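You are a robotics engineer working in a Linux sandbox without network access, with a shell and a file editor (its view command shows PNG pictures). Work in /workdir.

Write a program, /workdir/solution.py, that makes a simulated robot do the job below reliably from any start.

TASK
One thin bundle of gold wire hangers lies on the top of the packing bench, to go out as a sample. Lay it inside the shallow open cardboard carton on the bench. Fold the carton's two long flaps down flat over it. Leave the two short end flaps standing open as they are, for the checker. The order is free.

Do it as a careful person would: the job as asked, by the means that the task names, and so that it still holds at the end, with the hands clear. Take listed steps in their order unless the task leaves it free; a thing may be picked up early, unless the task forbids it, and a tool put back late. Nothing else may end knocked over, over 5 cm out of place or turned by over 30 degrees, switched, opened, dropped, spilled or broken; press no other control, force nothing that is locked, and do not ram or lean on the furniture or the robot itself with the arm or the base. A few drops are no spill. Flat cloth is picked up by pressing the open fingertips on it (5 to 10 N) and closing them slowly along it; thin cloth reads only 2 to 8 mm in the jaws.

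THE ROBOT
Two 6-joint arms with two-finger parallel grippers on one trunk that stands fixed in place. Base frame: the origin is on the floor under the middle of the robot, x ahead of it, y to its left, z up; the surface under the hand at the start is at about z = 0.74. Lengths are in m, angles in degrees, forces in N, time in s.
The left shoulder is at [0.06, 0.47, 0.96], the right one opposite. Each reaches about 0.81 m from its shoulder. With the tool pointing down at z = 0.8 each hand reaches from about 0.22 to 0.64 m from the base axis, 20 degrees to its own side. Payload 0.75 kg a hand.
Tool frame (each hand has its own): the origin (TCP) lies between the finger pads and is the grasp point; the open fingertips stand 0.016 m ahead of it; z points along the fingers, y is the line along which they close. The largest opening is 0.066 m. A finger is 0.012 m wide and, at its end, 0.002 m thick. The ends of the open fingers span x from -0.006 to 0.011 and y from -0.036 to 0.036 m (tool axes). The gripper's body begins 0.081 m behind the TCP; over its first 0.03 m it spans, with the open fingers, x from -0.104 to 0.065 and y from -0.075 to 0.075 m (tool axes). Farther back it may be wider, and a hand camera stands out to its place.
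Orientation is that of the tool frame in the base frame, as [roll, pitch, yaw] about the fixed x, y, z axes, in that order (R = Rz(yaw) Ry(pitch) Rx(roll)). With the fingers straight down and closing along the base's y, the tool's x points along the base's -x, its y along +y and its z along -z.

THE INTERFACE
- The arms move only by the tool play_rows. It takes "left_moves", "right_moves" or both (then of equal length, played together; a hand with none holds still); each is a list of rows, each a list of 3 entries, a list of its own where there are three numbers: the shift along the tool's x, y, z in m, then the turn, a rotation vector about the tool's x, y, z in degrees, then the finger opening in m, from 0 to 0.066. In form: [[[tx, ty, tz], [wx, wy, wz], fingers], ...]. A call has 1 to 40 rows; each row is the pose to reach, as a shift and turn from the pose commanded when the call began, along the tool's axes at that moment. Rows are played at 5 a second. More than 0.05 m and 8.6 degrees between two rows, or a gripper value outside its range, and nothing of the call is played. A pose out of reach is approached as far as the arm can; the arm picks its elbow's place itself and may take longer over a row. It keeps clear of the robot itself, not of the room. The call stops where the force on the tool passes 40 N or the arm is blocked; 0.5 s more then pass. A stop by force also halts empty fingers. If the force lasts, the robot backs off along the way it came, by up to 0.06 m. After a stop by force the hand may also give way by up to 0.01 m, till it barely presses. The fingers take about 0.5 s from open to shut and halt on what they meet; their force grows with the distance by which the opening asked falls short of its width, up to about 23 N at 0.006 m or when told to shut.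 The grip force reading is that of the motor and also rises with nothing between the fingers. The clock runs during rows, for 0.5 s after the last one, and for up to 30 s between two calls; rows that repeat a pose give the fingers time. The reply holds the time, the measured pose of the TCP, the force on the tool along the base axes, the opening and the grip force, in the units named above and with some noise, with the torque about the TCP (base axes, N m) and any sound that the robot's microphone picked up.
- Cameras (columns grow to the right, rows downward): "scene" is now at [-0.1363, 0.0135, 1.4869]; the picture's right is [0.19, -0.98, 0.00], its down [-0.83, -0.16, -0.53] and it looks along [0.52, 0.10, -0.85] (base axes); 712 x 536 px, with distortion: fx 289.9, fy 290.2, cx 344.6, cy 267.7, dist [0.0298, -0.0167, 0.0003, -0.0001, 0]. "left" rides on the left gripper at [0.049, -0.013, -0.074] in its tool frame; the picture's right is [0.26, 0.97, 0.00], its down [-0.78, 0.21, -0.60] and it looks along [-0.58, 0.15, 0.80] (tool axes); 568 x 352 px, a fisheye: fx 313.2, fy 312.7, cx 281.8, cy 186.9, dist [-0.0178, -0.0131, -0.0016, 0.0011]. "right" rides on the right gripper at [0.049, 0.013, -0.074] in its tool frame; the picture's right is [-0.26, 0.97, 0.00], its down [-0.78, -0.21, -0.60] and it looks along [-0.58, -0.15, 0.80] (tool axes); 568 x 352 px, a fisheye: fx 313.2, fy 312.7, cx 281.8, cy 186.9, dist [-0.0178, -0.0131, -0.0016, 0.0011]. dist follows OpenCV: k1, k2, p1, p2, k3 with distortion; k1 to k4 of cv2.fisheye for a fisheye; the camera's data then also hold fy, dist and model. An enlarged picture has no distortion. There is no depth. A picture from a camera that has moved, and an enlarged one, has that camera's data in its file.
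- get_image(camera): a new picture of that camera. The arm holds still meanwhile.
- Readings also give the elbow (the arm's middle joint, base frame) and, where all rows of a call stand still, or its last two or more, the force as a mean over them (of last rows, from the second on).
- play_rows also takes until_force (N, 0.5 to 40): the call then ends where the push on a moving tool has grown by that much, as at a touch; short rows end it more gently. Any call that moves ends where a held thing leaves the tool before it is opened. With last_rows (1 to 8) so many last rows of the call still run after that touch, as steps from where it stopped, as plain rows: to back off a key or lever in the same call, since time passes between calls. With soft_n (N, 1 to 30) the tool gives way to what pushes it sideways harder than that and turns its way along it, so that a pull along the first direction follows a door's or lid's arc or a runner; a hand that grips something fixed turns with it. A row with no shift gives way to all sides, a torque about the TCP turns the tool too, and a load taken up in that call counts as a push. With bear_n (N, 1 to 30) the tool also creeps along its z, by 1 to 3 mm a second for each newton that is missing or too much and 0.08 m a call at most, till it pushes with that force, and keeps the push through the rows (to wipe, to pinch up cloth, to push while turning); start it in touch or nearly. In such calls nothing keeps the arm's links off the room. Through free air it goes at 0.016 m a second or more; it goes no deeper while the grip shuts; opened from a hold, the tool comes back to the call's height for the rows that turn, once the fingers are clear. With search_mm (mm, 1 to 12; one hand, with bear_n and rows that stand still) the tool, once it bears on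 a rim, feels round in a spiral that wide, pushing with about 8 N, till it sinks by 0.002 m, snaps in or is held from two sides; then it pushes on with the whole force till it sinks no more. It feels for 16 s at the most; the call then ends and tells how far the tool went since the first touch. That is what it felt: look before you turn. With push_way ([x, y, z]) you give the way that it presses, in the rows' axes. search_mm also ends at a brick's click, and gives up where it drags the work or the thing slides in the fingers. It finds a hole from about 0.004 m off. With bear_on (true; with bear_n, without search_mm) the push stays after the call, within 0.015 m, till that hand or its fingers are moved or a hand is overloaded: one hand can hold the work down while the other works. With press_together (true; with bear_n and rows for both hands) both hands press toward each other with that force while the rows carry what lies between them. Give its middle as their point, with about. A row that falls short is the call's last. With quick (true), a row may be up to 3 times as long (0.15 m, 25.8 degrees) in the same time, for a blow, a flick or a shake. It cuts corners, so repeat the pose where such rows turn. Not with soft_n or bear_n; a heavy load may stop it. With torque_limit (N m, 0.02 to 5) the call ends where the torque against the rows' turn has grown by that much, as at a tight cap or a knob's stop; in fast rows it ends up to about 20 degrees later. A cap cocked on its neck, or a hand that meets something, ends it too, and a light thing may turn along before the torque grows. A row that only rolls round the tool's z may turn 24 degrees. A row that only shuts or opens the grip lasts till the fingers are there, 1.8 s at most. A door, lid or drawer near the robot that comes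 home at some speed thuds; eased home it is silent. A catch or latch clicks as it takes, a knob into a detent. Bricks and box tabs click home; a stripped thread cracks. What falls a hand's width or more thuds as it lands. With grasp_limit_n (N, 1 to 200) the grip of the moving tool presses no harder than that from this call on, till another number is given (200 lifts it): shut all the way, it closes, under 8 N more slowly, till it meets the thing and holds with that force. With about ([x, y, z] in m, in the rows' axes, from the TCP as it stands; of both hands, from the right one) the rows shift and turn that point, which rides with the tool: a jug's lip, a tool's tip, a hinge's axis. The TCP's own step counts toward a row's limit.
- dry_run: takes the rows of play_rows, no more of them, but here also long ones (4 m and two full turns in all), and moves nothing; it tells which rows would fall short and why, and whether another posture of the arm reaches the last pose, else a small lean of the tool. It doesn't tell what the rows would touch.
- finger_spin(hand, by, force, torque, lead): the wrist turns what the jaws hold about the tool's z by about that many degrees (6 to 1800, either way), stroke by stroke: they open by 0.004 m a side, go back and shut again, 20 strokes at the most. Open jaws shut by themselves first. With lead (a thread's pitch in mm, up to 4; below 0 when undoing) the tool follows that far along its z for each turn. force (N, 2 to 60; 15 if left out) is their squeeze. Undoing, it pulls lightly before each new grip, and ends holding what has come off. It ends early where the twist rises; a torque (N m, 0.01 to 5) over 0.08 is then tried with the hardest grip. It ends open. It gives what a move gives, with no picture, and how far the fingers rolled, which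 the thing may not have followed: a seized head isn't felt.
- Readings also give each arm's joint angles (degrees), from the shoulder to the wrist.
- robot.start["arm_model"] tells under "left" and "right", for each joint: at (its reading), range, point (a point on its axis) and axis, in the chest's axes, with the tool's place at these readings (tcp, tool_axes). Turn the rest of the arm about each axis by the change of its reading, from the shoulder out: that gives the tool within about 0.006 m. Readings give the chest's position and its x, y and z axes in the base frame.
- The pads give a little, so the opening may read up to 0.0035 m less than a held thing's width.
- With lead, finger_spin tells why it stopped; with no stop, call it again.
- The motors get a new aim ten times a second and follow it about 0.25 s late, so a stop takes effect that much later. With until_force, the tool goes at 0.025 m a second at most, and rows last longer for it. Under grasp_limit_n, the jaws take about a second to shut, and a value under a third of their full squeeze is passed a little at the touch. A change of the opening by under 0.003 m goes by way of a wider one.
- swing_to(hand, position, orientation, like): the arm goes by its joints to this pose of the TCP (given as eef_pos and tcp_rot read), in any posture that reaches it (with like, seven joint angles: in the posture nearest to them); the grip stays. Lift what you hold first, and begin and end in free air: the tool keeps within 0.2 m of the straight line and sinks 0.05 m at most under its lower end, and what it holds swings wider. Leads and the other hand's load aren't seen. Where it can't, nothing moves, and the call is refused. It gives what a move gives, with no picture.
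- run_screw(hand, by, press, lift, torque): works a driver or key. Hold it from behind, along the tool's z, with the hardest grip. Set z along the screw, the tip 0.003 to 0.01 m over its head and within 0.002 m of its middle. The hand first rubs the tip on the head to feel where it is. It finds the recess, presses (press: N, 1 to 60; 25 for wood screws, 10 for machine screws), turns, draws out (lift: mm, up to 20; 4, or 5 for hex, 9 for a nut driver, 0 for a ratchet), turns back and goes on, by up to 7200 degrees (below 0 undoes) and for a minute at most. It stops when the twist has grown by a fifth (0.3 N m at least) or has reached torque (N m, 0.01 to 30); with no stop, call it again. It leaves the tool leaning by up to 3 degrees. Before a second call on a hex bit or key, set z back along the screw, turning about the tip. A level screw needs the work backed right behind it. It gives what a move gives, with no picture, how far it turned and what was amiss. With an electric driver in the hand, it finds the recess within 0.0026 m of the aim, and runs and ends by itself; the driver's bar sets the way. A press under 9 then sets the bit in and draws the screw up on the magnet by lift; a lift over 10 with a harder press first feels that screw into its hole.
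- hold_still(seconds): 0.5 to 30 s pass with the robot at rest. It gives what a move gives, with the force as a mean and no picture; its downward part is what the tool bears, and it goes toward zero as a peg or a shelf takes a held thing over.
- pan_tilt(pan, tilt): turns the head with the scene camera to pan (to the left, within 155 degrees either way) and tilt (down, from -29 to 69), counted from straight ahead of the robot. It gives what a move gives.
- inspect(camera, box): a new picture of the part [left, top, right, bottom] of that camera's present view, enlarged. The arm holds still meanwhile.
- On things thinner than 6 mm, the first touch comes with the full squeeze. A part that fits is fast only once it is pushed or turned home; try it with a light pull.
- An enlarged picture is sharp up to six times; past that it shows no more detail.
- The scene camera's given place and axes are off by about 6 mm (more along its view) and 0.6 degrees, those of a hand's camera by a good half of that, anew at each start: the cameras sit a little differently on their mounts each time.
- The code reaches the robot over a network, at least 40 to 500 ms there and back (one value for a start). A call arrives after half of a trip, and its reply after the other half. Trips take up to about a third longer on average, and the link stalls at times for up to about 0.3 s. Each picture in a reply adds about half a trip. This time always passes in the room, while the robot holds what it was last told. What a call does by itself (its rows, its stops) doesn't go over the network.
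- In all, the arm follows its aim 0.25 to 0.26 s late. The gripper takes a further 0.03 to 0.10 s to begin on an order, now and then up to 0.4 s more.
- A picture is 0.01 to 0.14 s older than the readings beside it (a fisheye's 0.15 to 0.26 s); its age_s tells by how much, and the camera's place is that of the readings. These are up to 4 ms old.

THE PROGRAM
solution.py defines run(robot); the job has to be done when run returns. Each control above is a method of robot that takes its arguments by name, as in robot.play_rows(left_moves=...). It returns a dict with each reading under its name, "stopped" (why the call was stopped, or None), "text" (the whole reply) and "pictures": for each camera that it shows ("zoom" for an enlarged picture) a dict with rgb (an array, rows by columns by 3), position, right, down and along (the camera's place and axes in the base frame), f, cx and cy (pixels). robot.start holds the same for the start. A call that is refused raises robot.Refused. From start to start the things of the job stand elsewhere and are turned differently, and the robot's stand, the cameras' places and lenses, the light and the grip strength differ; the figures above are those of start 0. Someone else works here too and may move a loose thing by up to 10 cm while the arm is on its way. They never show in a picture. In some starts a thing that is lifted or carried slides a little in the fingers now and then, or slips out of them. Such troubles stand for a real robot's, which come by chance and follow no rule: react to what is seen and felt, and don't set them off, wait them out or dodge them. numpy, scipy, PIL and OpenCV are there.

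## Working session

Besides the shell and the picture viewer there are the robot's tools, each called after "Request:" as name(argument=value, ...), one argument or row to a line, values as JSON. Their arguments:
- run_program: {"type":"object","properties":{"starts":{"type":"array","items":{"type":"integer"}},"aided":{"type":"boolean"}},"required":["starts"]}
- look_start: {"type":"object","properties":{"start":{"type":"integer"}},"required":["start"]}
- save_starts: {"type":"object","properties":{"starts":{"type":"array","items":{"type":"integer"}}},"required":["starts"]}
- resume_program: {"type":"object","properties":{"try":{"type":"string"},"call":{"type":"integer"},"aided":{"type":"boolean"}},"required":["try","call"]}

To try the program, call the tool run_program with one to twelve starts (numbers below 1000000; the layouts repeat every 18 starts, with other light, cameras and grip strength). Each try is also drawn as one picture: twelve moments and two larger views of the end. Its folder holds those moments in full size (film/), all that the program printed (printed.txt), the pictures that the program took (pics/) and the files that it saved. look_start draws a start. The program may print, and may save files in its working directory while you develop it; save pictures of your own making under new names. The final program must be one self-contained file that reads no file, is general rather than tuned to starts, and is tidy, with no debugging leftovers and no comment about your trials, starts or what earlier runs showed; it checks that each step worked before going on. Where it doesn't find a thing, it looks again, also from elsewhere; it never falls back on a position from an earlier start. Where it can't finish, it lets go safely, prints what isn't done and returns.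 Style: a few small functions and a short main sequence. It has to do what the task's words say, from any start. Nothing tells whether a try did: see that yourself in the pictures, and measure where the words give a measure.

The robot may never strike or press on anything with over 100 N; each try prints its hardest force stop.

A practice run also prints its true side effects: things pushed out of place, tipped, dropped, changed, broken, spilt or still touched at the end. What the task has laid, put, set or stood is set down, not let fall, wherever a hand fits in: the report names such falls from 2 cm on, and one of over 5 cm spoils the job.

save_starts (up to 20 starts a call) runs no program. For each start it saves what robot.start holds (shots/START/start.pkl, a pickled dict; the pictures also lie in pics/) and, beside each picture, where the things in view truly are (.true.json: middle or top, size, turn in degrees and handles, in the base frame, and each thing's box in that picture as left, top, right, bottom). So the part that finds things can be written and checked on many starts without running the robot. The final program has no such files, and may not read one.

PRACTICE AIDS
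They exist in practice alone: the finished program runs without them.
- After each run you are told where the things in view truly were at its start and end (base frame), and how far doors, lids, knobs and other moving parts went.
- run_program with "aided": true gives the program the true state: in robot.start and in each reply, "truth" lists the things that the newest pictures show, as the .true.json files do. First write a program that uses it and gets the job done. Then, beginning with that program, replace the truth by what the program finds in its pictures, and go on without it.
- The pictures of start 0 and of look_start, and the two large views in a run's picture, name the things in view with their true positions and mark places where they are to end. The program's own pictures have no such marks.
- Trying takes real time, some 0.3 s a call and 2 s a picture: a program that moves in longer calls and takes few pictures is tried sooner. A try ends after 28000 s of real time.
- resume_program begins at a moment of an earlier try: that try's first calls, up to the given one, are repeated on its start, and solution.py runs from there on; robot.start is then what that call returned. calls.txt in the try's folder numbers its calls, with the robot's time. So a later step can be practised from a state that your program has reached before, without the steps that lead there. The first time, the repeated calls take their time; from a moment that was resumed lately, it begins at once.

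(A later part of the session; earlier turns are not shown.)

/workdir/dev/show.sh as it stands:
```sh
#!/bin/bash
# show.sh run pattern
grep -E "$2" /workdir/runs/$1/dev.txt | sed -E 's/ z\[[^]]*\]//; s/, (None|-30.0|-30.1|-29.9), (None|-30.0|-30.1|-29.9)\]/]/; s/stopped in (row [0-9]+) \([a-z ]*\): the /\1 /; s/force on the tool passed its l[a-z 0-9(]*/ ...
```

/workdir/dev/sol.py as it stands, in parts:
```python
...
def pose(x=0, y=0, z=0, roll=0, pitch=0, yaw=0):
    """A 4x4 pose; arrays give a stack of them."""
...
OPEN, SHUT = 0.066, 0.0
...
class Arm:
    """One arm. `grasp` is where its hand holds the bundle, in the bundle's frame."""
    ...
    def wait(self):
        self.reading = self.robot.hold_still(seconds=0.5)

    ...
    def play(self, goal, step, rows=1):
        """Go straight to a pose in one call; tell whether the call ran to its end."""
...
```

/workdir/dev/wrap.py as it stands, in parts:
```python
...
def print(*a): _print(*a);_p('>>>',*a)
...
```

Request:
run_program(
  starts=[1017,1018,1019,1020,1021,1022,1023,1024,1025],
)

```text
start 1017: the program ran to its end; ended at 293 s after 115 calls; force stops 0; side effects: none; picture: runs/030_start1017/film.png
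truly, at the start (base frame, m): thin hanger bundle middle [0.378, 0.503, 0.754], turned -90.0 degrees; sample carton top [0.44, -0.05, 0.748], turned -47.0 degrees; sample carton back flap middle [0.521, 0.026, 0.864], turned to -10.0 degrees (shut 90.0, open 0.0); sample carton front flap middle [0.353, -0.131, 0.862], turned to -20.0 degrees (shut 90.0, open 0.0); sample carton left flap middle [0.281, 0.122, 0.853], turned to -30.0 degrees (shut 90.0, open 0.0); sample carton middle [0.44, -0.05, 0.777], turned -47.0 degrees; sample carton right flap middle [0.599, -0.222, 0.853], turned to -30.0 degrees (shut 90.0, open 0.0); old returns label middle [0.45, -0.46, 1.011], turned -86.0 degrees; marker pen middle [0.41, 0.305, 0.749], turned -35.0 degrees; rubber stamp middle [0.5, 0.3, 0.779], turned -90.0 degrees; wire hanger middle [0.725, 0.015, 0.887], turned -90.0 degrees
truly, at the end (base frame, m): thin hanger bundle middle [0.442, -0.048, 0.761], turned -48.0 degrees; sample carton back flap middle [0.482, -0.012, 0.817], turned to 89.6 degrees (shut 90.0, open 0.0); sample carton front flap middle [0.4, -0.088, 0.817], turned to 90.0 degrees (shut 90.0, open 0.0); old returns label middle [0.45, -0.46, 1.011], turned -86.0 degrees; lot card middle [0.421, 0.438, 0.74], turned -87.0 degrees; marker pen middle [0.41, 0.305, 0.749], turned -35.0 degrees; sponge middle [0.53, 0.485, 0.756]; sample carton left flap middle [0.282, 0.122, 0.853], turned to -30.1 degrees (shut 90.0, open 0.0); rubber stamp middle [0.5, 0.3, 0.779], turned -90.0 degrees; printer power switch middle [0.658, 0.377, 0.834], slid to 0.0 (shut 0.0, open 0.016); sealed cardboard box middle [0.548, -0.522, 0.942], turned -92.0 degrees
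truly, parts that move: sample carton back flap turns from 90 (shut) to 0 (open) degrees: -10 at the start, -10 to 90.1 on the way, 89.6 at the end; sample carton front flap turns from 90 (shut) to 0 (open) degrees: -20 at the start, -20 to 90.2 on the way, 90 at the end; sample carton left flap turns from 90 (shut) to 0 (open) degrees: -30 at the start, -30.1 to -30 on the way, -30.1 at the end; sample carton right flap turns from 90 (shut) to 0 (open) degrees: -30 at the start, -30.1 to -30 on the way, -30.1 at the end; printer power switch slides from 0 (shut) to 16 (open) mm: 0 at the start, 0 to 0 on the way, 0 at the end; print key slides from 0 (shut) to 3 (open) mm: -0 at the start, -0 to -0 on the way, -0 at the end; label drawer slides from 0 (shut) to 340 (open) mm: 0 at the start, 0 to 0 on the way, 0 at the end; printer lid turns from 0 (shut) to 105 (open) degrees: -0 at the start, -0 to -0 on the way, -0 at the end
Done: the bundle lies in the carton under the two folded long flaps.

start 1018: the program ran to its end; ended at 240 s after 105 calls; force stops 0; side effects: none; picture: runs/030_start1018/film.png
truly, at the start (base frame, m): thin hanger bundle middle [0.478, 0.403, 0.754], turned -90.0 degrees; sample carton top [0.526, -0.219, 0.748], turned 17.0 degrees; sample carton back flap middle [0.493, -0.113, 0.864], turned to -10.0 degrees (shut 90.0, open 0.0); sample carton front flap middle [0.562, -0.333, 0.862], turned to -20.0 degrees (shut 90.0, open 0.0); sample carton left flap middle [0.302, -0.289, 0.853], turned to -30.0 degrees (shut 90.0, open 0.0); marker pen middle [0.51, 0.205, 0.749], turned -35.0 degrees; rubber stamp middle [0.6, 0.2, 0.779], turned -90.0 degrees; sample carton middle [0.526, -0.219, 0.777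], turned 17.0 degrees; tool drawer middle [0.381, 0.12, 0.621], slid to 0.0 (shut 0.0, open 0.34); old returns label middle [0.55, -0.56, 1.011], turned -86.0 degrees; lot card middle [0.515, 0.335, 0.74], turned -87.0 degrees
truly, at the end (base frame, m): thin hanger bundle middle [0.54, -0.234, 0.761], turned -162.0 degrees; sample carton top [0.53, -0.236, 0.748], turned 17.0 degrees; sample carton back flap middle [0.514, -0.183, 0.817], turned to 90.0 degrees (shut 90.0, open 0.0); sample carton front flap middle [0.546, -0.29, 0.817], turned to 89.7 degrees (shut 90.0, open 0.0); sample carton left flap middle [0.306, -0.305, 0.853], turned to -30.1 degrees (shut 90.0, open 0.0); lot card middle [0.514, 0.334, 0.74], turned -87.0 degrees; old returns label middle [0.55, -0.56, 1.011], turned -86.0 degrees
truly, parts that move: sample carton back flap turns from 90 (shut) to 0 (open) degrees: -10 at the start, -10 to 90.2 on the way, 90 at the end; sample carton front flap turns from 90 (shut) to 0 (open) degrees: -20 at the start, -20 to 90.2 on the way, 89.7 at the end; sample carton left flap turns from 90 (shut) to 0 (open) degrees: -30 at the start, -30.1 to -30 on the way, -30.1 at the end; tool drawer slides from 0 (shut) to 340 (open) mm: 0 at the start, 0 to 0 on the way, 0 at the end; printer power switch slides from 0 (shut) to 16 (open) mm: 0 at the start, 0 to 0 on the way, 0 at the end; label drawer slides from 0 (shut) to 340 (open) mm: 0 at the start, 0 to 0 on the way, 0 at the end; print key slides from 0 (shut) to 3 (open) mm: -0 at the start, -0 to -0 on the way, -0 at the end; sample carton right flap turns from 90 (shut) to 0 (open) degrees: -30 at the start, -30.1 to -30 on the way, -30.1 at the end
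Done: the bundle lies in the carton under the two folded long flaps.

start 1019: the program ran to its end; ended at 243 s after 109 calls; force stops 0; side effects: none; picture: runs/030_start1019/film.png
truly, at the start (base frame, m): thin hanger bundle middle [0.428, 0.503, 0.754], turned -90.0 degrees; sample carton top [0.459, -0.129, 0.748], turned 150.0 degrees; sample carton back flap middle [0.403, -0.225, 0.864], turned to -10.0 degrees (shut 90.0, open 0.0); sample carton front flap middle [0.519, -0.026, 0.862], turned to -20.0 degrees (shut 90.0, open 0.0); sample carton right flap middle [0.257, -0.011, 0.853], turned to -30.0 degrees (shut 90.0, open 0.0); sample carton middle [0.459, -0.129, 0.777], turned 150.0 degrees; old returns label middle [0.5, -0.46, 1.011], turned -86.0 degrees; sample carton left flap middle [0.661, -0.248, 0.853], turned to -30.0 degrees (shut 90.0, open 0.0); marker pen middle [0.46, 0.305, 0.749], turned -35.0 degrees; rubber stamp middle [0.55, 0.3, 0.779], turned -90.0 degrees; sealed cardboard box middle [0.598, -0.522, 0.942], turned -92.0 degrees
truly, at the end (base frame, m): thin hanger bundle middle [0.463, -0.134, 0.761], turned 150.0 degrees; sample carton back flap middle [0.428, -0.183, 0.817], turned to 90.0 degrees (shut 90.0, open 0.0); sample carton front flap middle [0.484, -0.087, 0.817], turned to 89.7 degrees (shut 90.0, open 0.0); old returns label middle [0.5, -0.46, 1.011], turned -86.0 degrees; lot card middle [0.465, 0.435, 0.74], turned -87.0 degrees; marker pen middle [0.46, 0.305, 0.749], turned -35.0 degrees; sample carton right flap middle [0.253, -0.017, 0.853], turned to -30.0 degrees (shut 90.0, open 0.0); rubber stamp middle [0.55, 0.3, 0.779], turned -90.0 degrees; sponge middle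 [0.58, 0.485, 0.756]
truly, parts that move: sample carton back flap turns from 90 (shut) to 0 (open) degrees: -10 at the start, -10 to 90.1 on the way, 90 at the end; sample carton front flap turns from 90 (shut) to 0 (open) degrees: -20 at the start, -20 to 90 on the way, 89.7 at the end; sample carton right flap turns from 90 (shut) to 0 (open) degrees: -30 at the start, -30 to -30 on the way, -30 at the end; sample carton left flap turns from 90 (shut) to 0 (open) degrees: -30 at the start, -30 to -30 on the way, -30 at the end; printer power switch slides from 0 (shut) to 16 (open) mm: 0 at the start, 0 to 0 on the way, 0 at the end; print key slides from 0 (shut) to 3 (open) mm: -0 at the start, -0 to -0 on the way, -0 at the end; label drawer slides from 0 (shut) to 340 (open) mm: 0 at the start, 0 to 0 on the way, 0 at the end
Done: the bundle lies in the carton under the two folded long flaps.

start 1020: the program ran to its end; ended at 267 s after 110 calls; force stops 0; side effects: none; picture: runs/030_start1020/film.png
truly, at the start (base frame, m): thin hanger bundle middle [0.478, 0.503, 0.754], turned -90.0 degrees; sample carton top [0.472, -0.033, 0.748], turned 9.0 degrees; sample carton back flap middle [0.455, 0.077, 0.864], turned to -10.0 degrees (shut 90.0, open 0.0); sample carton front flap middle [0.491, -0.151, 0.862], turned to -20.0 degrees (shut 90.0, open 0.0); sample carton left flap middle [0.241, -0.07, 0.853], turned to -30.0 degrees (shut 90.0, open 0.0); sample carton middle [0.472, -0.033, 0.777], turned 9.0 degrees; sample carton right flap middle [0.703, 0.004, 0.853], turned to -30.0 degrees (shut 90.0, open 0.0); spares drawer middle [0.381, -0.24, 0.621], slid to 0.0 (shut 0.0, open 0.34); old returns label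 middle [0.55, -0.46, 1.011], turned -86.0 degrees; marker pen middle [0.51, 0.305, 0.749], turned -35.0 degrees
truly, at the end (base frame, m): thin hanger bundle middle [0.485, -0.043, 0.761], turned -171.0 degrees; sample carton back flap middle [0.466, 0.006, 0.817], turned to 90.0 degrees (shut 90.0, open 0.0); sample carton front flap middle [0.484, -0.104, 0.817], turned to 89.7 degrees (shut 90.0, open 0.0); sample carton left flap middle [0.244, -0.085, 0.853], turned to -30.0 degrees (shut 90.0, open 0.0); old returns label middle [0.55, -0.46, 1.011], turned -86.0 degrees; lot card middle [0.515, 0.435, 0.74], turned -87.0 degrees; marker pen middle [0.51, 0.305, 0.749], turned -35.0 degrees
truly, parts that move: sample carton back flap turns from 90 (shut) to 0 (open) degrees: -10 at the start, -10 to 90.3 on the way, 90 at the end; sample carton front flap turns from 90 (shut) to 0 (open) degrees: -20 at the start, -20.4 to 90.1 on the way, 89.7 at the end; sample carton left flap turns from 90 (shut) to 0 (open) degrees: -30 at the start, -30 to -29.9 on the way, -30 at the end; sample carton right flap turns from 90 (shut) to 0 (open) degrees: -30 at the start, -30.1 to -30 on the way, -30.1 at the end; spares drawer slides from 0 (shut) to 340 (open) mm: 0 at the start, 0 to 0 on the way, 0 at the end; printer power switch slides from 0 (shut) to 16 (open) mm: 0 at the start, 0 to 0 on the way, 0 at the end; print key slides from 0 (shut) to 3 (open) mm: -0 at the start, -0 to -0 on the way, -0 at the end; label drawer slides from 0 (shut) to 340 (open) mm: 0 at the start, 0 to 0 on the way, 0 at the end
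Done: the bundle lies in the carton under the two folded long flaps.

start 1021: the program ran to its end; ended at 254 s after 115 calls; force stops 0; side effects: none; picture: runs/030_start1021/film.png
truly, at the start (base frame, m): thin hanger bundle middle [0.378, 0.503, 0.754], turned -90.0 degrees; sample carton top [0.444, -0.02, 0.748], turned 64.0 degrees; sample carton back flap middle [0.344, 0.029, 0.864], turned to -10.0 degrees (shut 90.0, open 0.0); sample carton front flap middle [0.551, -0.072, 0.862], turned to -20.0 degrees (shut 90.0, open 0.0); sample carton left flap middle [0.341, -0.23, 0.853], turned to -30.0 degrees (shut 90.0, open 0.0); sample carton middle [0.444, -0.02, 0.777], turned 64.0 degrees; sample carton right flap middle [0.547, 0.19, 0.853], turned to -30.0 degrees (shut 90.0, open 0.0); marker pen middle [0.41, 0.305, 0.749], turned -35.0 degrees; wire hanger middle [0.725, 0.015, 0.887], turned -90.0 degrees; rubber stamp middle [0.5, 0.3, 0.779], turned -90.0 degrees
truly, at the end (base frame, m): thin hanger bundle middle [0.443, -0.011, 0.761], turned -114.0 degrees; sample carton back flap middle [0.386, 0.007, 0.817], turned to 90.0 degrees (shut 90.0, open 0.0); sample carton front flap middle [0.487, -0.04, 0.817], turned to 89.7 degrees (shut 90.0, open 0.0); old returns label middle [0.45, -0.46, 1.011], turned -86.0 degrees; sample carton left flap middle [0.338, -0.229, 0.853], turned to -30.1 degrees (shut 90.0, open 0.0); lot card middle [0.411, 0.433, 0.74], turned -88.0 degrees; marker pen middle [0.41, 0.305, 0.749], turned -35.0 degrees; sponge middle [0.53, 0.485, 0.756]; rubber stamp middle [0.5, 0.3, 0.779], turned -90.0 degrees; sample carton right flap middle [0.536, 0.196, 0.853], turned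 to -30.1 degrees (shut 90.0, open 0.0); sealed cardboard box middle [0.548, -0.522, 0.942], turned -92.0 degrees; printer power switch middle [0.658, 0.377, 0.834], slid to 0.0 (shut 0.0, open 0.016)
truly, parts that move: sample carton back flap turns from 90 (shut) to 0 (open) degrees: -10 at the start, -10 to 90.3 on the way, 90 at the end; sample carton front flap turns from 90 (shut) to 0 (open) degrees: -20 at the start, -20 to 90.1 on the way, 89.7 at the end; sample carton left flap turns from 90 (shut) to 0 (open) degrees: -30 at the start, -30.1 to -30 on the way, -30.1 at the end; sample carton right flap turns from 90 (shut) to 0 (open) degrees: -30 at the start, -30.1 to -30 on the way, -30.1 at the end; printer power switch slides from 0 (shut) to 16 (open) mm: 0 at the start, 0 to 0 on the way, 0 at the end; print key slides from 0 (shut) to 3 (open) mm: -0 at the start, -0 to -0 on the way, -0 at the end; label drawer slides from 0 (shut) to 340 (open) mm: 0 at the start, 0 to 0 on the way, 0 at the end
Done: the bundle lies in the carton under the two folded long flaps.

start 1022: the program ran to its end; ended at 315 s after 147 calls; force stops 0; side effects: none; picture: runs/030_start1022/film.png
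truly, at the start (base frame, m): thin hanger bundle middle [0.378, 0.453, 0.754], turned -90.0 degrees; sample carton top [0.464, -0.053, 0.748], turned -96.0 degrees; sample carton back flap middle [0.575, -0.064, 0.864], turned to -10.0 degrees (shut 90.0, open 0.0); sample carton front flap middle [0.345, -0.042, 0.862], turned to -20.0 degrees (shut 90.0, open 0.0); sample carton left flap middle [0.486, 0.18, 0.853], turned to -30.0 degrees (shut 90.0, open 0.0); sample carton right flap middle [0.441, -0.286, 0.853], turned to -30.0 degrees (shut 90.0, open 0.0); sample carton middle [0.464, -0.053, 0.777], turned -96.0 degrees; marker pen middle [0.41, 0.255, 0.749], turned -35.0 degrees; rubber stamp middle [0.5, 0.25, 0.779], turned -90.0 degrees; lot card middle [0.415, 0.385, 0.74], turned -87.0 degrees; print key middle [0.659, 0.262, 0.832], slid to -0.0 (shut 0.0, open 0.003); printer power switch middle [0.658, 0.327, 0.834], slid to 0.0 (shut 0.0, open 0.016); old returns label middle [0.45, -0.51, 1.011], turned -86.0 degrees; sponge middle [0.53, 0.435, 0.756]; printer lid middle [0.739, 0.287, 0.833], turned to -0.0 degrees (shut 0.0, open 105.0); label printer middle [0.7, 0.29, 0.784], turned -90.0 degrees
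truly, at the end (base frame, m): thin hanger bundle middle [0.461, -0.046, 0.761], turned -95.0 degrees; sample carton back flap middle [0.512, -0.052, 0.817], turned to 89.7 degrees (shut 90.0, open 0.0); sample carton front flap middle [0.401, -0.041, 0.817], turned to 90.0 degrees (shut 90.0, open 0.0); old returns label middle [0.45, -0.51, 1.011], turned -86.0 degrees; sample carton right flap middle [0.433, -0.279, 0.853], turned to -30.0 degrees (shut 90.0, open 0.0); lot card middle [0.413, 0.384, 0.74], turned -87.0 degrees; sample carton left flap middle [0.48, 0.187, 0.853], turned to -30.1 degrees (shut 90.0, open 0.0); sponge middle [0.53, 0.435, 0.756]; marker pen middle [0.41, 0.255, 0.749], turned -35.0 degrees; rubber stamp middle [0.5, 0.25, 0.779], turned -90.0 degrees; printer power switch middle [0.658, 0.327, 0.834], slid to 0.0 (shut 0.0, open 0.016)
truly, parts that move: sample carton back flap turns from 90 (shut) to 0 (open) degrees: -10 at the start, -10 to 90.3 on the way, 89.7 at the end; sample carton front flap turns from 90 (shut) to 0 (open) degrees: -20 at the start, -22.2 to 90.3 on the way, 90 at the end; sample carton left flap turns from 90 (shut) to 0 (open) degrees: -30 at the start, -30.1 to -29.9 on the way, -30.1 at the end; sample carton right flap turns from 90 (shut) to 0 (open) degrees: -30 at the start, -30 to -29.9 on the way, -30 at the end; print key slides from 0 (shut) to 3 (open) mm: -0 at the start, -0 to -0 on the way, -0 at the end; printer power switch slides from 0 (shut) to 16 (open) mm: 0 at the start, 0 to 0 on the way, 0 at the end; printer lid turns from 0 (shut) to 105 (open) degrees: -0 at the start, -0 to -0 on the way, -0 at the end; label drawer slides from 0 (shut) to 340 (open) mm: 0 at the start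, 0 to 0 on the way, 0 at the end
Setback: the bundle slipped out of the left hand
Done: the bundle lies in the carton under the two folded long flaps.

start 1023: the program ran to its end; ended at 238 s after 111 calls; force stops 1, the hardest at 40 N; side effects: none; picture: runs/030_start1023/film.png
truly, at the start (base frame, m): thin hanger bundle middle [0.378, 0.453, 0.754], turned -90.0 degrees; sample carton top [0.473, -0.122, 0.748], turned -67.0 degrees; sample carton back flap middle [0.575, -0.078, 0.864], turned to -10.0 degrees (shut 90.0, open 0.0); sample carton front flap middle [0.364, -0.17, 0.862], turned to -20.0 degrees (shut 90.0, open 0.0); sample carton left flap middle [0.38, 0.093, 0.853], turned to -30.0 degrees (shut 90.0, open 0.0); old returns label middle [0.45, -0.51, 1.011], turned -86.0 degrees; marker pen middle [0.41, 0.255, 0.749], turned -35.0 degrees; sample carton middle [0.473, -0.122, 0.777], turned -67.0 degrees; sample carton right flap middle [0.566, -0.337, 0.853], turned to -30.0 degrees (shut 90.0, open 0.0); rubber stamp middle [0.5, 0.25, 0.779], turned -90.0 degrees
truly, at the end (base frame, m): thin hanger bundle middle [0.473, -0.114, 0.761], turned -67.0 degrees; sample carton back flap middle [0.526, -0.099, 0.817], turned to 89.7 degrees (shut 90.0, open 0.0); sample carton front flap middle [0.424, -0.143, 0.817], turned to 90.0 degrees (shut 90.0, open 0.0); old returns label middle [0.45, -0.51, 1.011], turned -86.0 degrees; lot card middle [0.415, 0.385, 0.74], turned -87.0 degrees; sponge middle [0.53, 0.435, 0.756]; marker pen middle [0.41, 0.255, 0.749], turned -35.0 degrees; rubber stamp middle [0.5, 0.25, 0.779], turned -90.0 degrees; sample carton left flap middle [0.383, 0.095,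 0.853], turned to -30.1 degrees (shut 90.0, open 0.0); printer power switch middle [0.658, 0.327, 0.834], slid to 0.0 (shut 0.0, open 0.016)
truly, parts that move: sample carton back flap turns from 90 (shut) to 0 (open) degrees: -10 at the start, -10 to 90.3 on the way, 89.7 at the end; sample carton front flap turns from 90 (shut) to 0 (open) degrees: -20 at the start, -20 to 90.1 on the way, 90 at the end; sample carton left flap turns from 90 (shut) to 0 (open) degrees: -30 at the start, -30.1 to -30 on the way, -30.1 at the end; sample carton right flap turns from 90 (shut) to 0 (open) degrees: -30 at the start, -30.1 to -30 on the way, -30.1 at the end; printer power switch slides from 0 (shut) to 16 (open) mm: 0 at the start, 0 to 0 on the way, 0 at the end; print key slides from 0 (shut) to 3 (open) mm: -0 at the start, -0 to -0 on the way, -0 at the end; label drawer slides from 0 (shut) to 340 (open) mm: 0 at the start, 0 to 0 on the way, 0 at the end; printer lid turns from 0 (shut) to 105 (open) degrees: -0 at the start, -0 to -0 on the way, -0 at the end
Done: the bundle lies in the carton under the two folded long flaps.

start 1024: the program ran to its end; ended at 338 s after 147 calls; force stops 0; side effects: none; picture: runs/030_start1024/film.png
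truly, at the start (base frame, m): thin hanger bundle middle [0.428, 0.503, 0.754], turned -90.0 degrees; sample carton top [0.447, -0.008, 0.748], turned 130.0 degrees; sample carton back flap middle [0.362, -0.079, 0.864], turned to -10.0 degrees (shut 90.0, open 0.0); sample carton front flap middle [0.538, 0.068, 0.862], turned to -20.0 degrees (shut 90.0, open 0.0); sample carton right flap middle [0.297, 0.172, 0.853], turned to -30.0 degrees (shut 90.0, open 0.0); sample carton middle [0.447, -0.008, 0.777], turned 130.0 degrees; marker pen middle [0.46, 0.305, 0.749], turned -35.0 degrees; sample carton left flap middle [0.597, -0.188, 0.853], turned to -30.0 degrees (shut 90.0, open 0.0); rubber stamp middle [0.55, 0.3, 0.779], turned -90.0 degrees
truly, at the end (base frame, m): thin hanger bundle middle [0.453, -0.003, 0.761], turned -51.0 degrees; sample carton back flap middle [0.413, -0.042, 0.817], turned to 90.0 degrees (shut 90.0, open 0.0); sample carton front flap middle [0.498, 0.03, 0.817], turned to 89.7 degrees (shut 90.0, open 0.0); old returns label middle [0.5, -0.46, 1.011], turned -86.0 degrees; sample carton right flap middle [0.304, 0.173, 0.853], turned to -30.2 degrees (shut 90.0, open 0.0); lot card middle [0.467, 0.436, 0.74], turned -87.0 degrees; marker pen middle [0.46, 0.305, 0.749], turned -35.0 degrees; rubber stamp middle [0.55, 0.3, 0.779], turned -90.0 degrees; sponge middle [0.58, 0.485, 0.756]
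truly, parts that move: sample carton back flap turns from 90 (shut) to 0 (open) degrees: -10 at the start, -10 to 90.3 on the way, 90 at the end; sample carton front flap turns from 90 (shut) to 0 (open) degrees: -20 at the start, -20 to 90.3 on the way, 89.7 at the end; sample carton right flap turns from 90 (shut) to 0 (open) degrees: -30 at the start, -30.2 to -30 on the way, -30.2 at the end; sample carton left flap turns from 90 (shut) to 0 (open) degrees: -30 at the start, -30.1 to -29.8 on the way, -30.1 at the end; printer power switch slides from 0 (shut) to 16 (open) mm: 0 at the start, 0 to 0 on the way, 0 at the end; print key slides from 0 (shut) to 3 (open) mm: -0 at the start, -0 to -0 on the way, -0 at the end; label drawer slides from 0 (shut) to 340 (open) mm: 0 at the start, 0 to 0 on the way, 0 at the end; printer lid turns from 0 (shut) to 105 (open) degrees: -0 at the start, -0 to -0 on the way, -0 at the end
Setback: the bundle slipped out of the left hand
Done: the bundle lies in the carton under the two folded long flaps.

start 1025: the program ran to its end; ended at 267 s after 105 calls; force stops 0; side effects: none; picture: runs/030_start1025/film.png
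truly, at the start (base frame, m): thin hanger bundle middle [0.378, 0.503, 0.754], turned -90.0 degrees; sample carton top [0.425, -0.009, 0.748], turned -61.0 degrees; sample carton back flap middle [0.522, 0.045, 0.864], turned to -10.0 degrees (shut 90.0, open 0.0); sample carton front flap middle [0.321, -0.067, 0.862], turned to -20.0 degrees (shut 90.0, open 0.0); sample carton left flap middle [0.312, 0.196, 0.853], turned to -30.0 degrees (shut 90.0, open 0.0); sample carton middle [0.425, -0.009, 0.777], turned -61.0 degrees; sample carton right flap middle [0.538, -0.214, 0.853], turned to -30.0 degrees (shut 90.0, open 0.0); marker pen middle [0.41, 0.305, 0.749], turned -35.0 degrees; rubber stamp middle [0.5, 0.3, 0.779], turned -90.0 degrees; old returns label middle [0.45, -0.46, 1.011], turned -86.0 degrees; lot card middle [0.415, 0.435, 0.74], turned -87.0 degrees; print key middle [0.659, 0.312, 0.832], slid to -0.0 (shut 0.0, open 0.003); printer power switch middle [0.658, 0.377, 0.834], slid to 0.0 (shut 0.0, open 0.016); wire hanger middle [0.725, 0.015, 0.887], turned -90.0 degrees; sponge middle [0.53, 0.485, 0.756]
truly, at the end (base frame, m): thin hanger bundle middle [0.423, -0.003, 0.761], turned -61.0 degrees; sample carton back flap middle [0.474, 0.017, 0.817], turned to 89.7 degrees (shut 90.0, open 0.0); sample carton front flap middle [0.376, -0.036, 0.817], turned to 90.0 degrees (shut 90.0, open 0.0); old returns label middle [0.45, -0.46, 1.011], turned -86.0 degrees; sample carton left flap middle [0.313, 0.196, 0.853], turned to -30.1 degrees (shut 90.0, open 0.0); lot card middle [0.415, 0.435, 0.74], turned -87.0 degrees; marker pen middle [0.41, 0.305, 0.749], turned -35.0 degrees; sponge middle [0.53, 0.485, 0.756]; rubber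 stamp middle [0.5, 0.3, 0.779], turned -90.0 degrees; sealed cardboard box middle [0.548, -0.522, 0.942], turned -92.0 degrees; printer power switch middle [0.658, 0.377, 0.834], slid to 0.0 (shut 0.0, open 0.016); sample carton right flap middle [0.537, -0.216, 0.853], turned to -30.1 degrees (shut 90.0, open 0.0)
truly, parts that move: sample carton back flap turns from 90 (shut) to 0 (open) degrees: -10 at the start, -10 to 90.2 on the way, 89.7 at the end; sample carton front flap turns from 90 (shut) to 0 (open) degrees: -20 at the start, -20 to 90.2 on the way, 90 at the end; sample carton left flap turns from 90 (shut) to 0 (open) degrees: -30 at the start, -30.1 to -30 on the way, -30.1 at the end; sample carton right flap turns from 90 (shut) to 0 (open) degrees: -30 at the start, -30.1 to -30 on the way, -30.1 at the end; print key slides from 0 (shut) to 3 (open) mm: -0 at the start, -0 to -0 on the way, -0 at the end; printer power switch slides from 0 (shut) to 16 (open) mm: 0 at the start, 0 to 0 on the way, 0 at the end; label drawer slides from 0 (shut) to 340 (open) mm: 0 at the start, 0 to 0 on the way, 0 at the end; printer lid turns from 0 (shut) to 105 (open) degrees: -0 at the start, -0 to -0 on the way, -0 at the end
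Done: the bundle lies in the carton under the two folded long flaps.
```

```bash
cd /workdir/runs && for r in 030_start1022 030_start1024; do echo $r; sed -n 7,40p $r/calls.txt | awk '{printf "%s:%s:%s ",$1,$2,substr($4,1,4)}'; echo; ls $r/pics | grep png | head -22 | tr '\n' ' '; echo; done; ls 030_start1022/film; cat > /tmp/m.py <<'E'
import cv2,numpy as np,sys
ims=[cv2.resize(cv2.imread(f),(480,360)) for f in sys.argv[1:]]
while len(ims)%3: ims.append(0*ims[0])
cv2.imwrite('/workdir/pics/m.png',np.vstack([np.hstack(ims[k:k+3]) for k in range(0,len(ims),3)]))
E
cd 029_start1016/pics && python3 /tmp/m.py 054_zoom.png 058_zoom.png 062_zoom.png 066_zoom.png 070_zoom.png 088_zoom.png
```

```text
030_start1022
7:29.3:pan_ 8:29.5:get_ 9:34.7:insp 10:39.1:play 11:41.4:play 12:42.5:hold 13:42.6:get_ 14:45.0:play 15:46.1:play 16:46.9:play 17:47.7:play 18:48.6:play 19:49.4:play 20:50.2:play 21:51.0:play 22:52.9:play 23:54.5:play 24:56.4:play 25:57.5:hold 26:58.7:hold 27:60.3:play 28:62.1:play 29:63.5:play 30:67.7:play 31:68.8:pan_ 32:68.9:get_ 33:77.0:insp 34:78.7:insp 35:90.0:pan_ 36:90.1:get_ 37:95.4:insp 38:100.0:play 39:102.3:play 40:103.5:hold 
000_left.png 000_right.png 000_scene.png 005_scene.png 006_zoom.png 008_zoom.png 011_scene.png 012_zoom.png 018_left.png 041_scene.png 042_zoom.png 044_zoom.png 047_scene.png 048_zoom.png 054_left.png 057_left.png 061_left.png 077_zoom.png 081_zoom.png 086_right.png 089_right.png 092_right.png 
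030_start1024
7:29.7:pan_ 8:29.9:get_ 9:35.3:insp 10:40.1:play 11:42.4:play 12:43.6:hold 13:43.9:get_ 14:46.0:play 15:47.2:hold 16:47.5:get_ 17:49.6:play 18:50.8:hold 19:51.1:get_ 20:53.3:play 21:54.7:play 22:55.6:play 23:56.6:play 24:57.5:play 25:58.5:play 26:59.4:play 27:61.4:play 28:63.1:play 29:64.5:play 30:65.7:hold 31:67.0:hold 32:68.7:play 33:70.7:play 34:72.9:play 35:76.8:play 36:78.1:pan_ 37:78.6:get_ 38:86.7:insp 39:88.6:insp 40:99.1:pan_ 
000_left.png 000_right.png 000_scene.png 005_scene.png 006_zoom.png 008_zoom.png 011_scene.png 012_zoom.png 018_left.png 021_left.png 025_left.png 048_scene.png 049_zoom.png 051_zoom.png 054_scene.png 055_zoom.png 060_left.png 064_left.png 067_left.png 081_zoom.png 085_zoom.png 090_right.png 
00_0s.png
01_15s.png
02_35s.png
03_59s.png
04_77s.png
05_96s.png
06_115s.png
07_141s.png
08_175s.png
09_234s.png
10_278s.png
11_315s.png
```

View /workdir/pics/m.png

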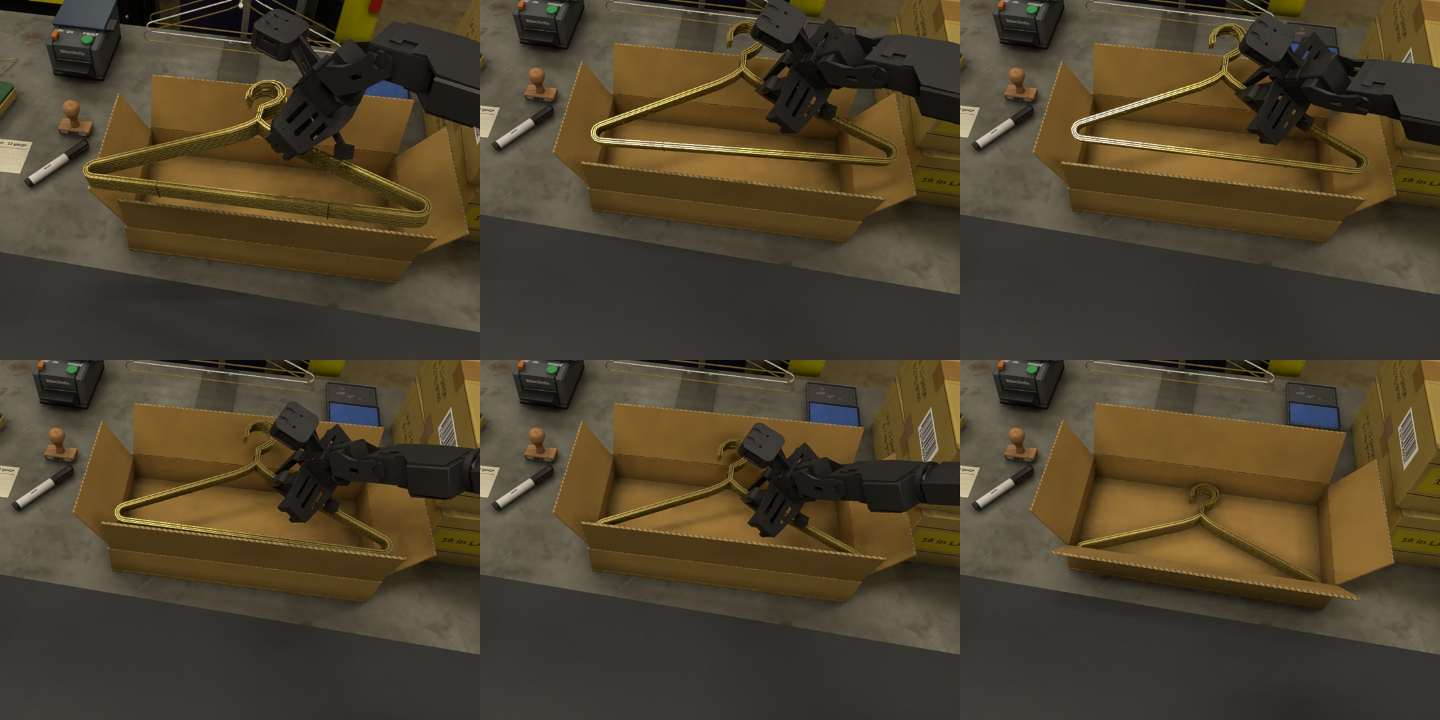

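```bash
cd /workdir && cp solution.py dev/final_v5.py && cmp dev/sol.py dev/final_v5.py && cat dev/sol.py > solution.py && cat >> solution.py <<'E'

def run(robot):
    left = Arm(robot, 'left', shoulder=(0.06, 0.47, 0.96), rest=None, grasp=pose(-0.026, 0.005, 0, 180, -25, 25))
    left.other=Arm(robot, 'right', shoulder=(0.06, -0.47, 0.96), rest=None, grasp=None)
    left.opening=SHUT
    def show(tag):
        r=left.reading
        b={}
        for t in r.get('truth') or []:
            if t['name']=='thin hanger bundle': b.update(t)
        print(tag,r['clock'],r['left_eef_pos'],r['left_grip_width'],r['left_finger_force'],r['left_contact_force'],r.get('stopped'),b.get('centre'),b.get('yaw'),b.get('tilt'),b.get('foot_top_z'))
    show('start')
    left.play(pose(z=0.05) @ left.aim, 0.012);show('lift1')
    left.play(pose(-0.05, 0, 0.2) @ left.aim, 0.02);show('lift2')
    left.wait();show('wait')
E
```

```text
(no output)
```

Request:
resume_program(
  try="030_start1022",
  call=22,
  aided=true,
)

```text
start 1022: the program ran to its end; ended at 57 s after 3 calls; force stops 0; side effects: none; picture: runs/031_start1022/film.png
truly, at the start (base frame, m): thin hanger bundle middle [0.378, 0.453, 0.754], turned -90.0 degrees; sample carton top [0.464, -0.053, 0.748], turned -96.0 degrees; sample carton back flap middle [0.575, -0.064, 0.864], turned to -10.0 degrees (shut 90.0, open 0.0); sample carton front flap middle [0.345, -0.042, 0.862], turned to -20.0 degrees (shut 90.0, open 0.0); sample carton left flap middle [0.486, 0.18, 0.853], turned to -30.0 degrees (shut 90.0, open 0.0); sample carton right flap middle [0.441, -0.286, 0.853], turned to -30.0 degrees (shut 90.0, open 0.0); sample carton middle [0.464, -0.053, 0.777], turned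 -96.0 degrees; marker pen middle [0.41, 0.255, 0.749], turned -35.0 degrees; rubber stamp middle [0.5, 0.25, 0.779], turned -90.0 degrees; lot card middle [0.415, 0.385, 0.74], turned -87.0 degrees; print key middle [0.659, 0.262, 0.832], slid to -0.0 (shut 0.0, open 0.003); printer power switch middle [0.658, 0.327, 0.834], slid to 0.0 (shut 0.0, open 0.016); old returns label middle [0.45, -0.51, 1.011], turned -86.0 degrees; sponge middle [0.53, 0.435, 0.756]; printer lid middle [0.739, 0.287, 0.833], turned to -0.0 degrees (shut 0.0, open 105.0); label printer middle [0.7, 0.29, 0.784], turned -90.0 degrees
truly, at the end (base frame, m): thin hanger bundle middle [0.373, 0.451, 0.754], turned -89.0 degrees; sample carton top [0.464, -0.053, 0.748], turned -96.0 degrees; sample carton back flap middle [0.575, -0.064, 0.864], turned to -10.0 degrees (shut 90.0, open 0.0); sample carton front flap middle [0.345, -0.042, 0.862], turned to -20.0 degrees (shut 90.0, open 0.0); lot card middle [0.415, 0.385, 0.74], turned -87.0 degrees; sponge middle [0.53, 0.435, 0.756]; marker pen middle [0.41, 0.255, 0.749], turned -35.0 degrees; rubber stamp middle [0.5, 0.25, 0.779], turned -90.0 degrees; label drawer middle [0.281, 0.63, 0.621], slid to 0.0 (shut 0.0, open 0.34); wire offcut middle [0.647, 0.466, 0.741], turned -20.0 degrees; sample carton left flap middle [0.486, 0.18, 0.853], turned to -30.0 degrees (shut 90.0, open 0.0); scrap tray middle [0.635, 0.6, 0.751], turned -90.0 degrees; old returns label middle [0.45, -0.51, 1.011], turned -86.0 degrees; printer power switch middle [0.658, 0.327, 0.834], slid to 0.0 (shut 0.0, open 0.016); sample carton right flap middle [0.441, -0.286, 0.853], turned to -30.0 degrees (shut 90.0, open 0.0); print key middle [0.659,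 0.262, 0.832], slid to -0.0 (shut 0.0, open 0.003)
truly, parts that move: sample carton back flap turns from 90 (shut) to 0 (open) degrees: -10 at the start, -10 to -10 on the way, -10 at the end; sample carton front flap turns from 90 (shut) to 0 (open) degrees: -20 at the start, -20 to -20 on the way, -20 at the end; sample carton left flap turns from 90 (shut) to 0 (open) degrees: -30 at the start, -30 to -30 on the way, -30 at the end; sample carton right flap turns from 90 (shut) to 0 (open) degrees: -30 at the start, -30 to -30 on the way, -30 at the end; print key slides from 0 (shut) to 3 (open) mm: -0 at the start, -0 to -0 on the way, -0 at the end; printer power switch slides from 0 (shut) to 16 (open) mm: 0 at the start, 0 to 0 on the way, 0 at the end; printer lid turns from 0 (shut) to 105 (open) degrees: -0 at the start, -0 to -0 on the way, -0 at the end; label drawer slides from 0 (shut) to 340 (open) mm: 0 at the start, 0 to 0 on the way, 0 at the end
start 52.4 [0.3779, 0.4816, 0.7556] 0.0072 32.5 [1.2, -0.9, 0.9] None [0.373, 0.451, 0.754] -90.0 0 [0.74, 0.768]
lift1 54.0 [0.3719, 0.4816, 0.7923] 0.0078 32.9 [8.1, 3.1, -20.0] None [0.366, 0.452, 0.788] -87.0 6 [0.758, 0.817]
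lift2 55.7 [0.3626, 0.4808, 0.8637] 0.0 25.8 [-2.5, 0.8, 6.0] stopped in row 6 (left hand): the held thing left the tool; the commanded pose is now the measured one [0.373, 0.451, 0.754] -89.0 0 [0.74, 0.768]
wait 56.8 [0.3626, 0.4802, 0.8623] 0.0 25.3 [-5.2, -1.7, 4.5] None [0.373, 0.451, 0.754] -89.0 0 [0.74, 0.768]
```

Request:
resume_program(
  try="030_start1024",
  call=27,
  aided=true,
)

```text
start 1024: the program ran to its end; ended at 65 s after 3 calls; force stops 0; side effects: none; picture: runs/032_start1024/film.png
truly, at the start (base frame, m): thin hanger bundle middle [0.428, 0.503, 0.754], turned -90.0 degrees; sample carton top [0.447, -0.008, 0.748], turned 130.0 degrees; sample carton back flap middle [0.362, -0.079, 0.864], turned to -10.0 degrees (shut 90.0, open 0.0); sample carton front flap middle [0.538, 0.068, 0.862], turned to -20.0 degrees (shut 90.0, open 0.0); sample carton right flap middle [0.297, 0.172, 0.853], turned to -30.0 degrees (shut 90.0, open 0.0); sample carton middle [0.447, -0.008, 0.777], turned 130.0 degrees; marker pen middle [0.46, 0.305, 0.749], turned -35.0 degrees; sample carton left flap middle [0.597, -0.188, 0.853], turned to -30.0 degrees (shut 90.0, open 0.0); rubber stamp middle [0.55, 0.3, 0.779], turned -90.0 degrees
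truly, at the end (base frame, m): thin hanger bundle middle [0.428, 0.502, 0.754], turned -91.0 degrees; sample carton top [0.447, -0.008, 0.748], turned 130.0 degrees; sample carton back flap middle [0.362, -0.079, 0.864], turned to -10.0 degrees (shut 90.0, open 0.0); sample carton front flap middle [0.538, 0.068, 0.862], turned to -20.0 degrees (shut 90.0, open 0.0); lot card middle [0.466, 0.435, 0.74], turned -87.0 degrees; sponge middle [0.58, 0.485, 0.756]; marker pen middle [0.46, 0.305, 0.749], turned -35.0 degrees; rubber stamp middle [0.55, 0.3, 0.779], turned -90.0 degrees; label drawer middle [0.331, 0.68, 0.621], slid to 0.0 (shut 0.0, open 0.34); wire offcut middle [0.697, 0.516, 0.741], turned -20.0 degrees; scrap tray middle [0.685, 0.65, 0.751], turned -90.0 degrees; printer power switch middle [0.708, 0.377, 0.834], slid to 0.0 (shut 0.0, open 0.016); old returns label middle [0.5, -0.46, 1.011], turned -86.0 degrees; print key middle [0.709, 0.312, 0.832], slid to -0.0 (shut 0.0, open 0.003); sample carton right flap middle [0.297, 0.172, 0.853], turned to -30.0 degrees (shut 90.0, open 0.0); label printer middle [0.75, 0.34, 0.784], turned -90.0 degrees
truly, parts that move: sample carton back flap turns from 90 (shut) to 0 (open) degrees: -10 at the start, -10 to -10 on the way, -10 at the end; sample carton front flap turns from 90 (shut) to 0 (open) degrees: -20 at the start, -20 to -20 on the way, -20 at the end; sample carton right flap turns from 90 (shut) to 0 (open) degrees: -30 at the start, -30 to -30 on the way, -30 at the end; sample carton left flap turns from 90 (shut) to 0 (open) degrees: -30 at the start, -30 to -30 on the way, -30 at the end; printer power switch slides from 0 (shut) to 16 (open) mm: 0 at the start, 0 to 0 on the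 way, 0 at the end; print key slides from 0 (shut) to 3 (open) mm: -0 at the start, -0 to -0 on the way, -0 at the end; label drawer slides from 0 (shut) to 340 (open) mm: 0 at the start, 0 to 0 on the way, 0 at the end
start 60.7 [0.4351, 0.5414, 0.7545] 0.007 33.1 [-4.9, -1.2, 0.4] None [0.436, 0.507, 0.754] -89.0 0 [0.74, 0.768]
lift1 62.5 [0.4311, 0.5397, 0.7899] 0.007 33.3 [10.9, 3.8, -16.8] None [0.432, 0.507, 0.766] -89.0 7 [0.74, 0.792]
lift2 64.0 [0.4247, 0.5406, 0.8452] 0.0 24.1 [-4.5, -0.3, 4.2] stopped in row 5 (left hand): the held thing left the tool; the commanded pose is now the measured one [0.428, 0.502, 0.754] -91.0 0 [0.74, 0.768]
wait 65.3 [0.4251, 0.5405, 0.8433] 0.0 24.5 [-3.9, 0.4, 4.6] None [0.428, 0.502, 0.754] -91.0 0 [0.74, 0.768]
```

```bash
cd /workdir && cp solution.py dev/griptest.py && cp dev/final_v5.py solution.py && for r in 028_start46 028_start59 028_start64 028_start65 028_start66; do dev/show.sh $r 'pick_up/clasp|pick_up l at' 220 | sed -E 's/ err .* F / F /; s/ q \[[^]]*\]//; s/ C \[.*//' | tail -3; done
```

```text
#29 t68 pick_up/clasp/grip l at [0.4843, 0.4311, 0.7567] F [-6 0 0] w 0.0068/33.4 | B [0.479, 0.403, 0.754] -90.0 tilt 0
#30 t70 pick_up l at [0.4778, 0.4304, 0.787] F [2 0 -19] w 0.0077/33.3 
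#31 t73 pick_up l at [0.4338, 0.4296, 0.9891] F [0 -2 -19] w 0.0078/33.0 
#31 t78 pick_up/clasp/grip l at [0.4377, 0.5377, 0.7553] F [4 1 0] w 0.0069/33.2 | B [0.432, 0.505, 0.754] -90.0 tilt 0
#32 t80 pick_up l at [0.4321, 0.5371, 0.7902] F [7 2 -19] w 0.0085/32.7 
#33 t83 pick_up l at [0.3864, 0.543, 0.9912] F [3 0 -17] w 0.0085/32.9 
#28 t60 pick_up/clasp/grip l at [0.4824, 0.4289, 0.7567] F [-8 0 4] w 0.0069/29.7 | B [0.476, 0.402, 0.754] -90.0 tilt 0
#29 t62 pick_up l at [0.4759, 0.43, 0.7863] F [6 0 -18] w 0.0077/29.7 
#30 t64 pick_up l at [0.4312, 0.4343, 0.9865] F [-1 -2 -18] w 0.0077/30.3 
#27 t62 pick_up/clasp/grip l at [0.4297, 0.5264, 0.7575] F [-2 -2 0] w 0.007/22.1 | B [0.425, 0.502, 0.754] -90.0 tilt 0
#28 t64 pick_up l at [0.4241, 0.5253, 0.7944] F [3 2 -19] w 0.0081/22.1 
#29 t67 pick_up l at [0.3804, 0.5309, 0.9957] F [3 0 -16] w 0.0081/22.1 
#26 t68 pick_up/clasp/grip l at [0.4876, 0.5276, 0.7557] F [-3 0 2] w 0.0069/33.8 | B [0.481, 0.504, 0.754] -90.0 tilt 0
#27 t70 pick_up l at [0.4822, 0.5268, 0.7858] F [5 1 -18] w 0.0079/33.1 
#28 t72 pick_up l at [0.4375, 0.5323, 0.987] F [-1 -2 -18] w 0.0079/33.0 
```

```bash
cd /workdir && cmp solution.py runs/030_start1025/solution.py && echo same && python3 - <<'E'
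import cv2,glob,numpy as np
ims=[]
for d in sorted(glob.glob('/workdir/runs/029_*')+glob.glob('/workdir/runs/030_*')):
    im=cv2.resize(cv2.imread(sorted(glob.glob(d+'/pics/*_zoom.png'))[-1]),(256,192),interpolation=cv2.INTER_AREA)
    cv2.putText(im,d[-4:],(4,16),0,0.55,(0,255,0),1);ims.append(im)
cv2.imwrite('pics/ends.png',np.vstack([np.hstack(ims[k:k+6]) for k in range(0,18,6)]))
E
```

```text
same
```

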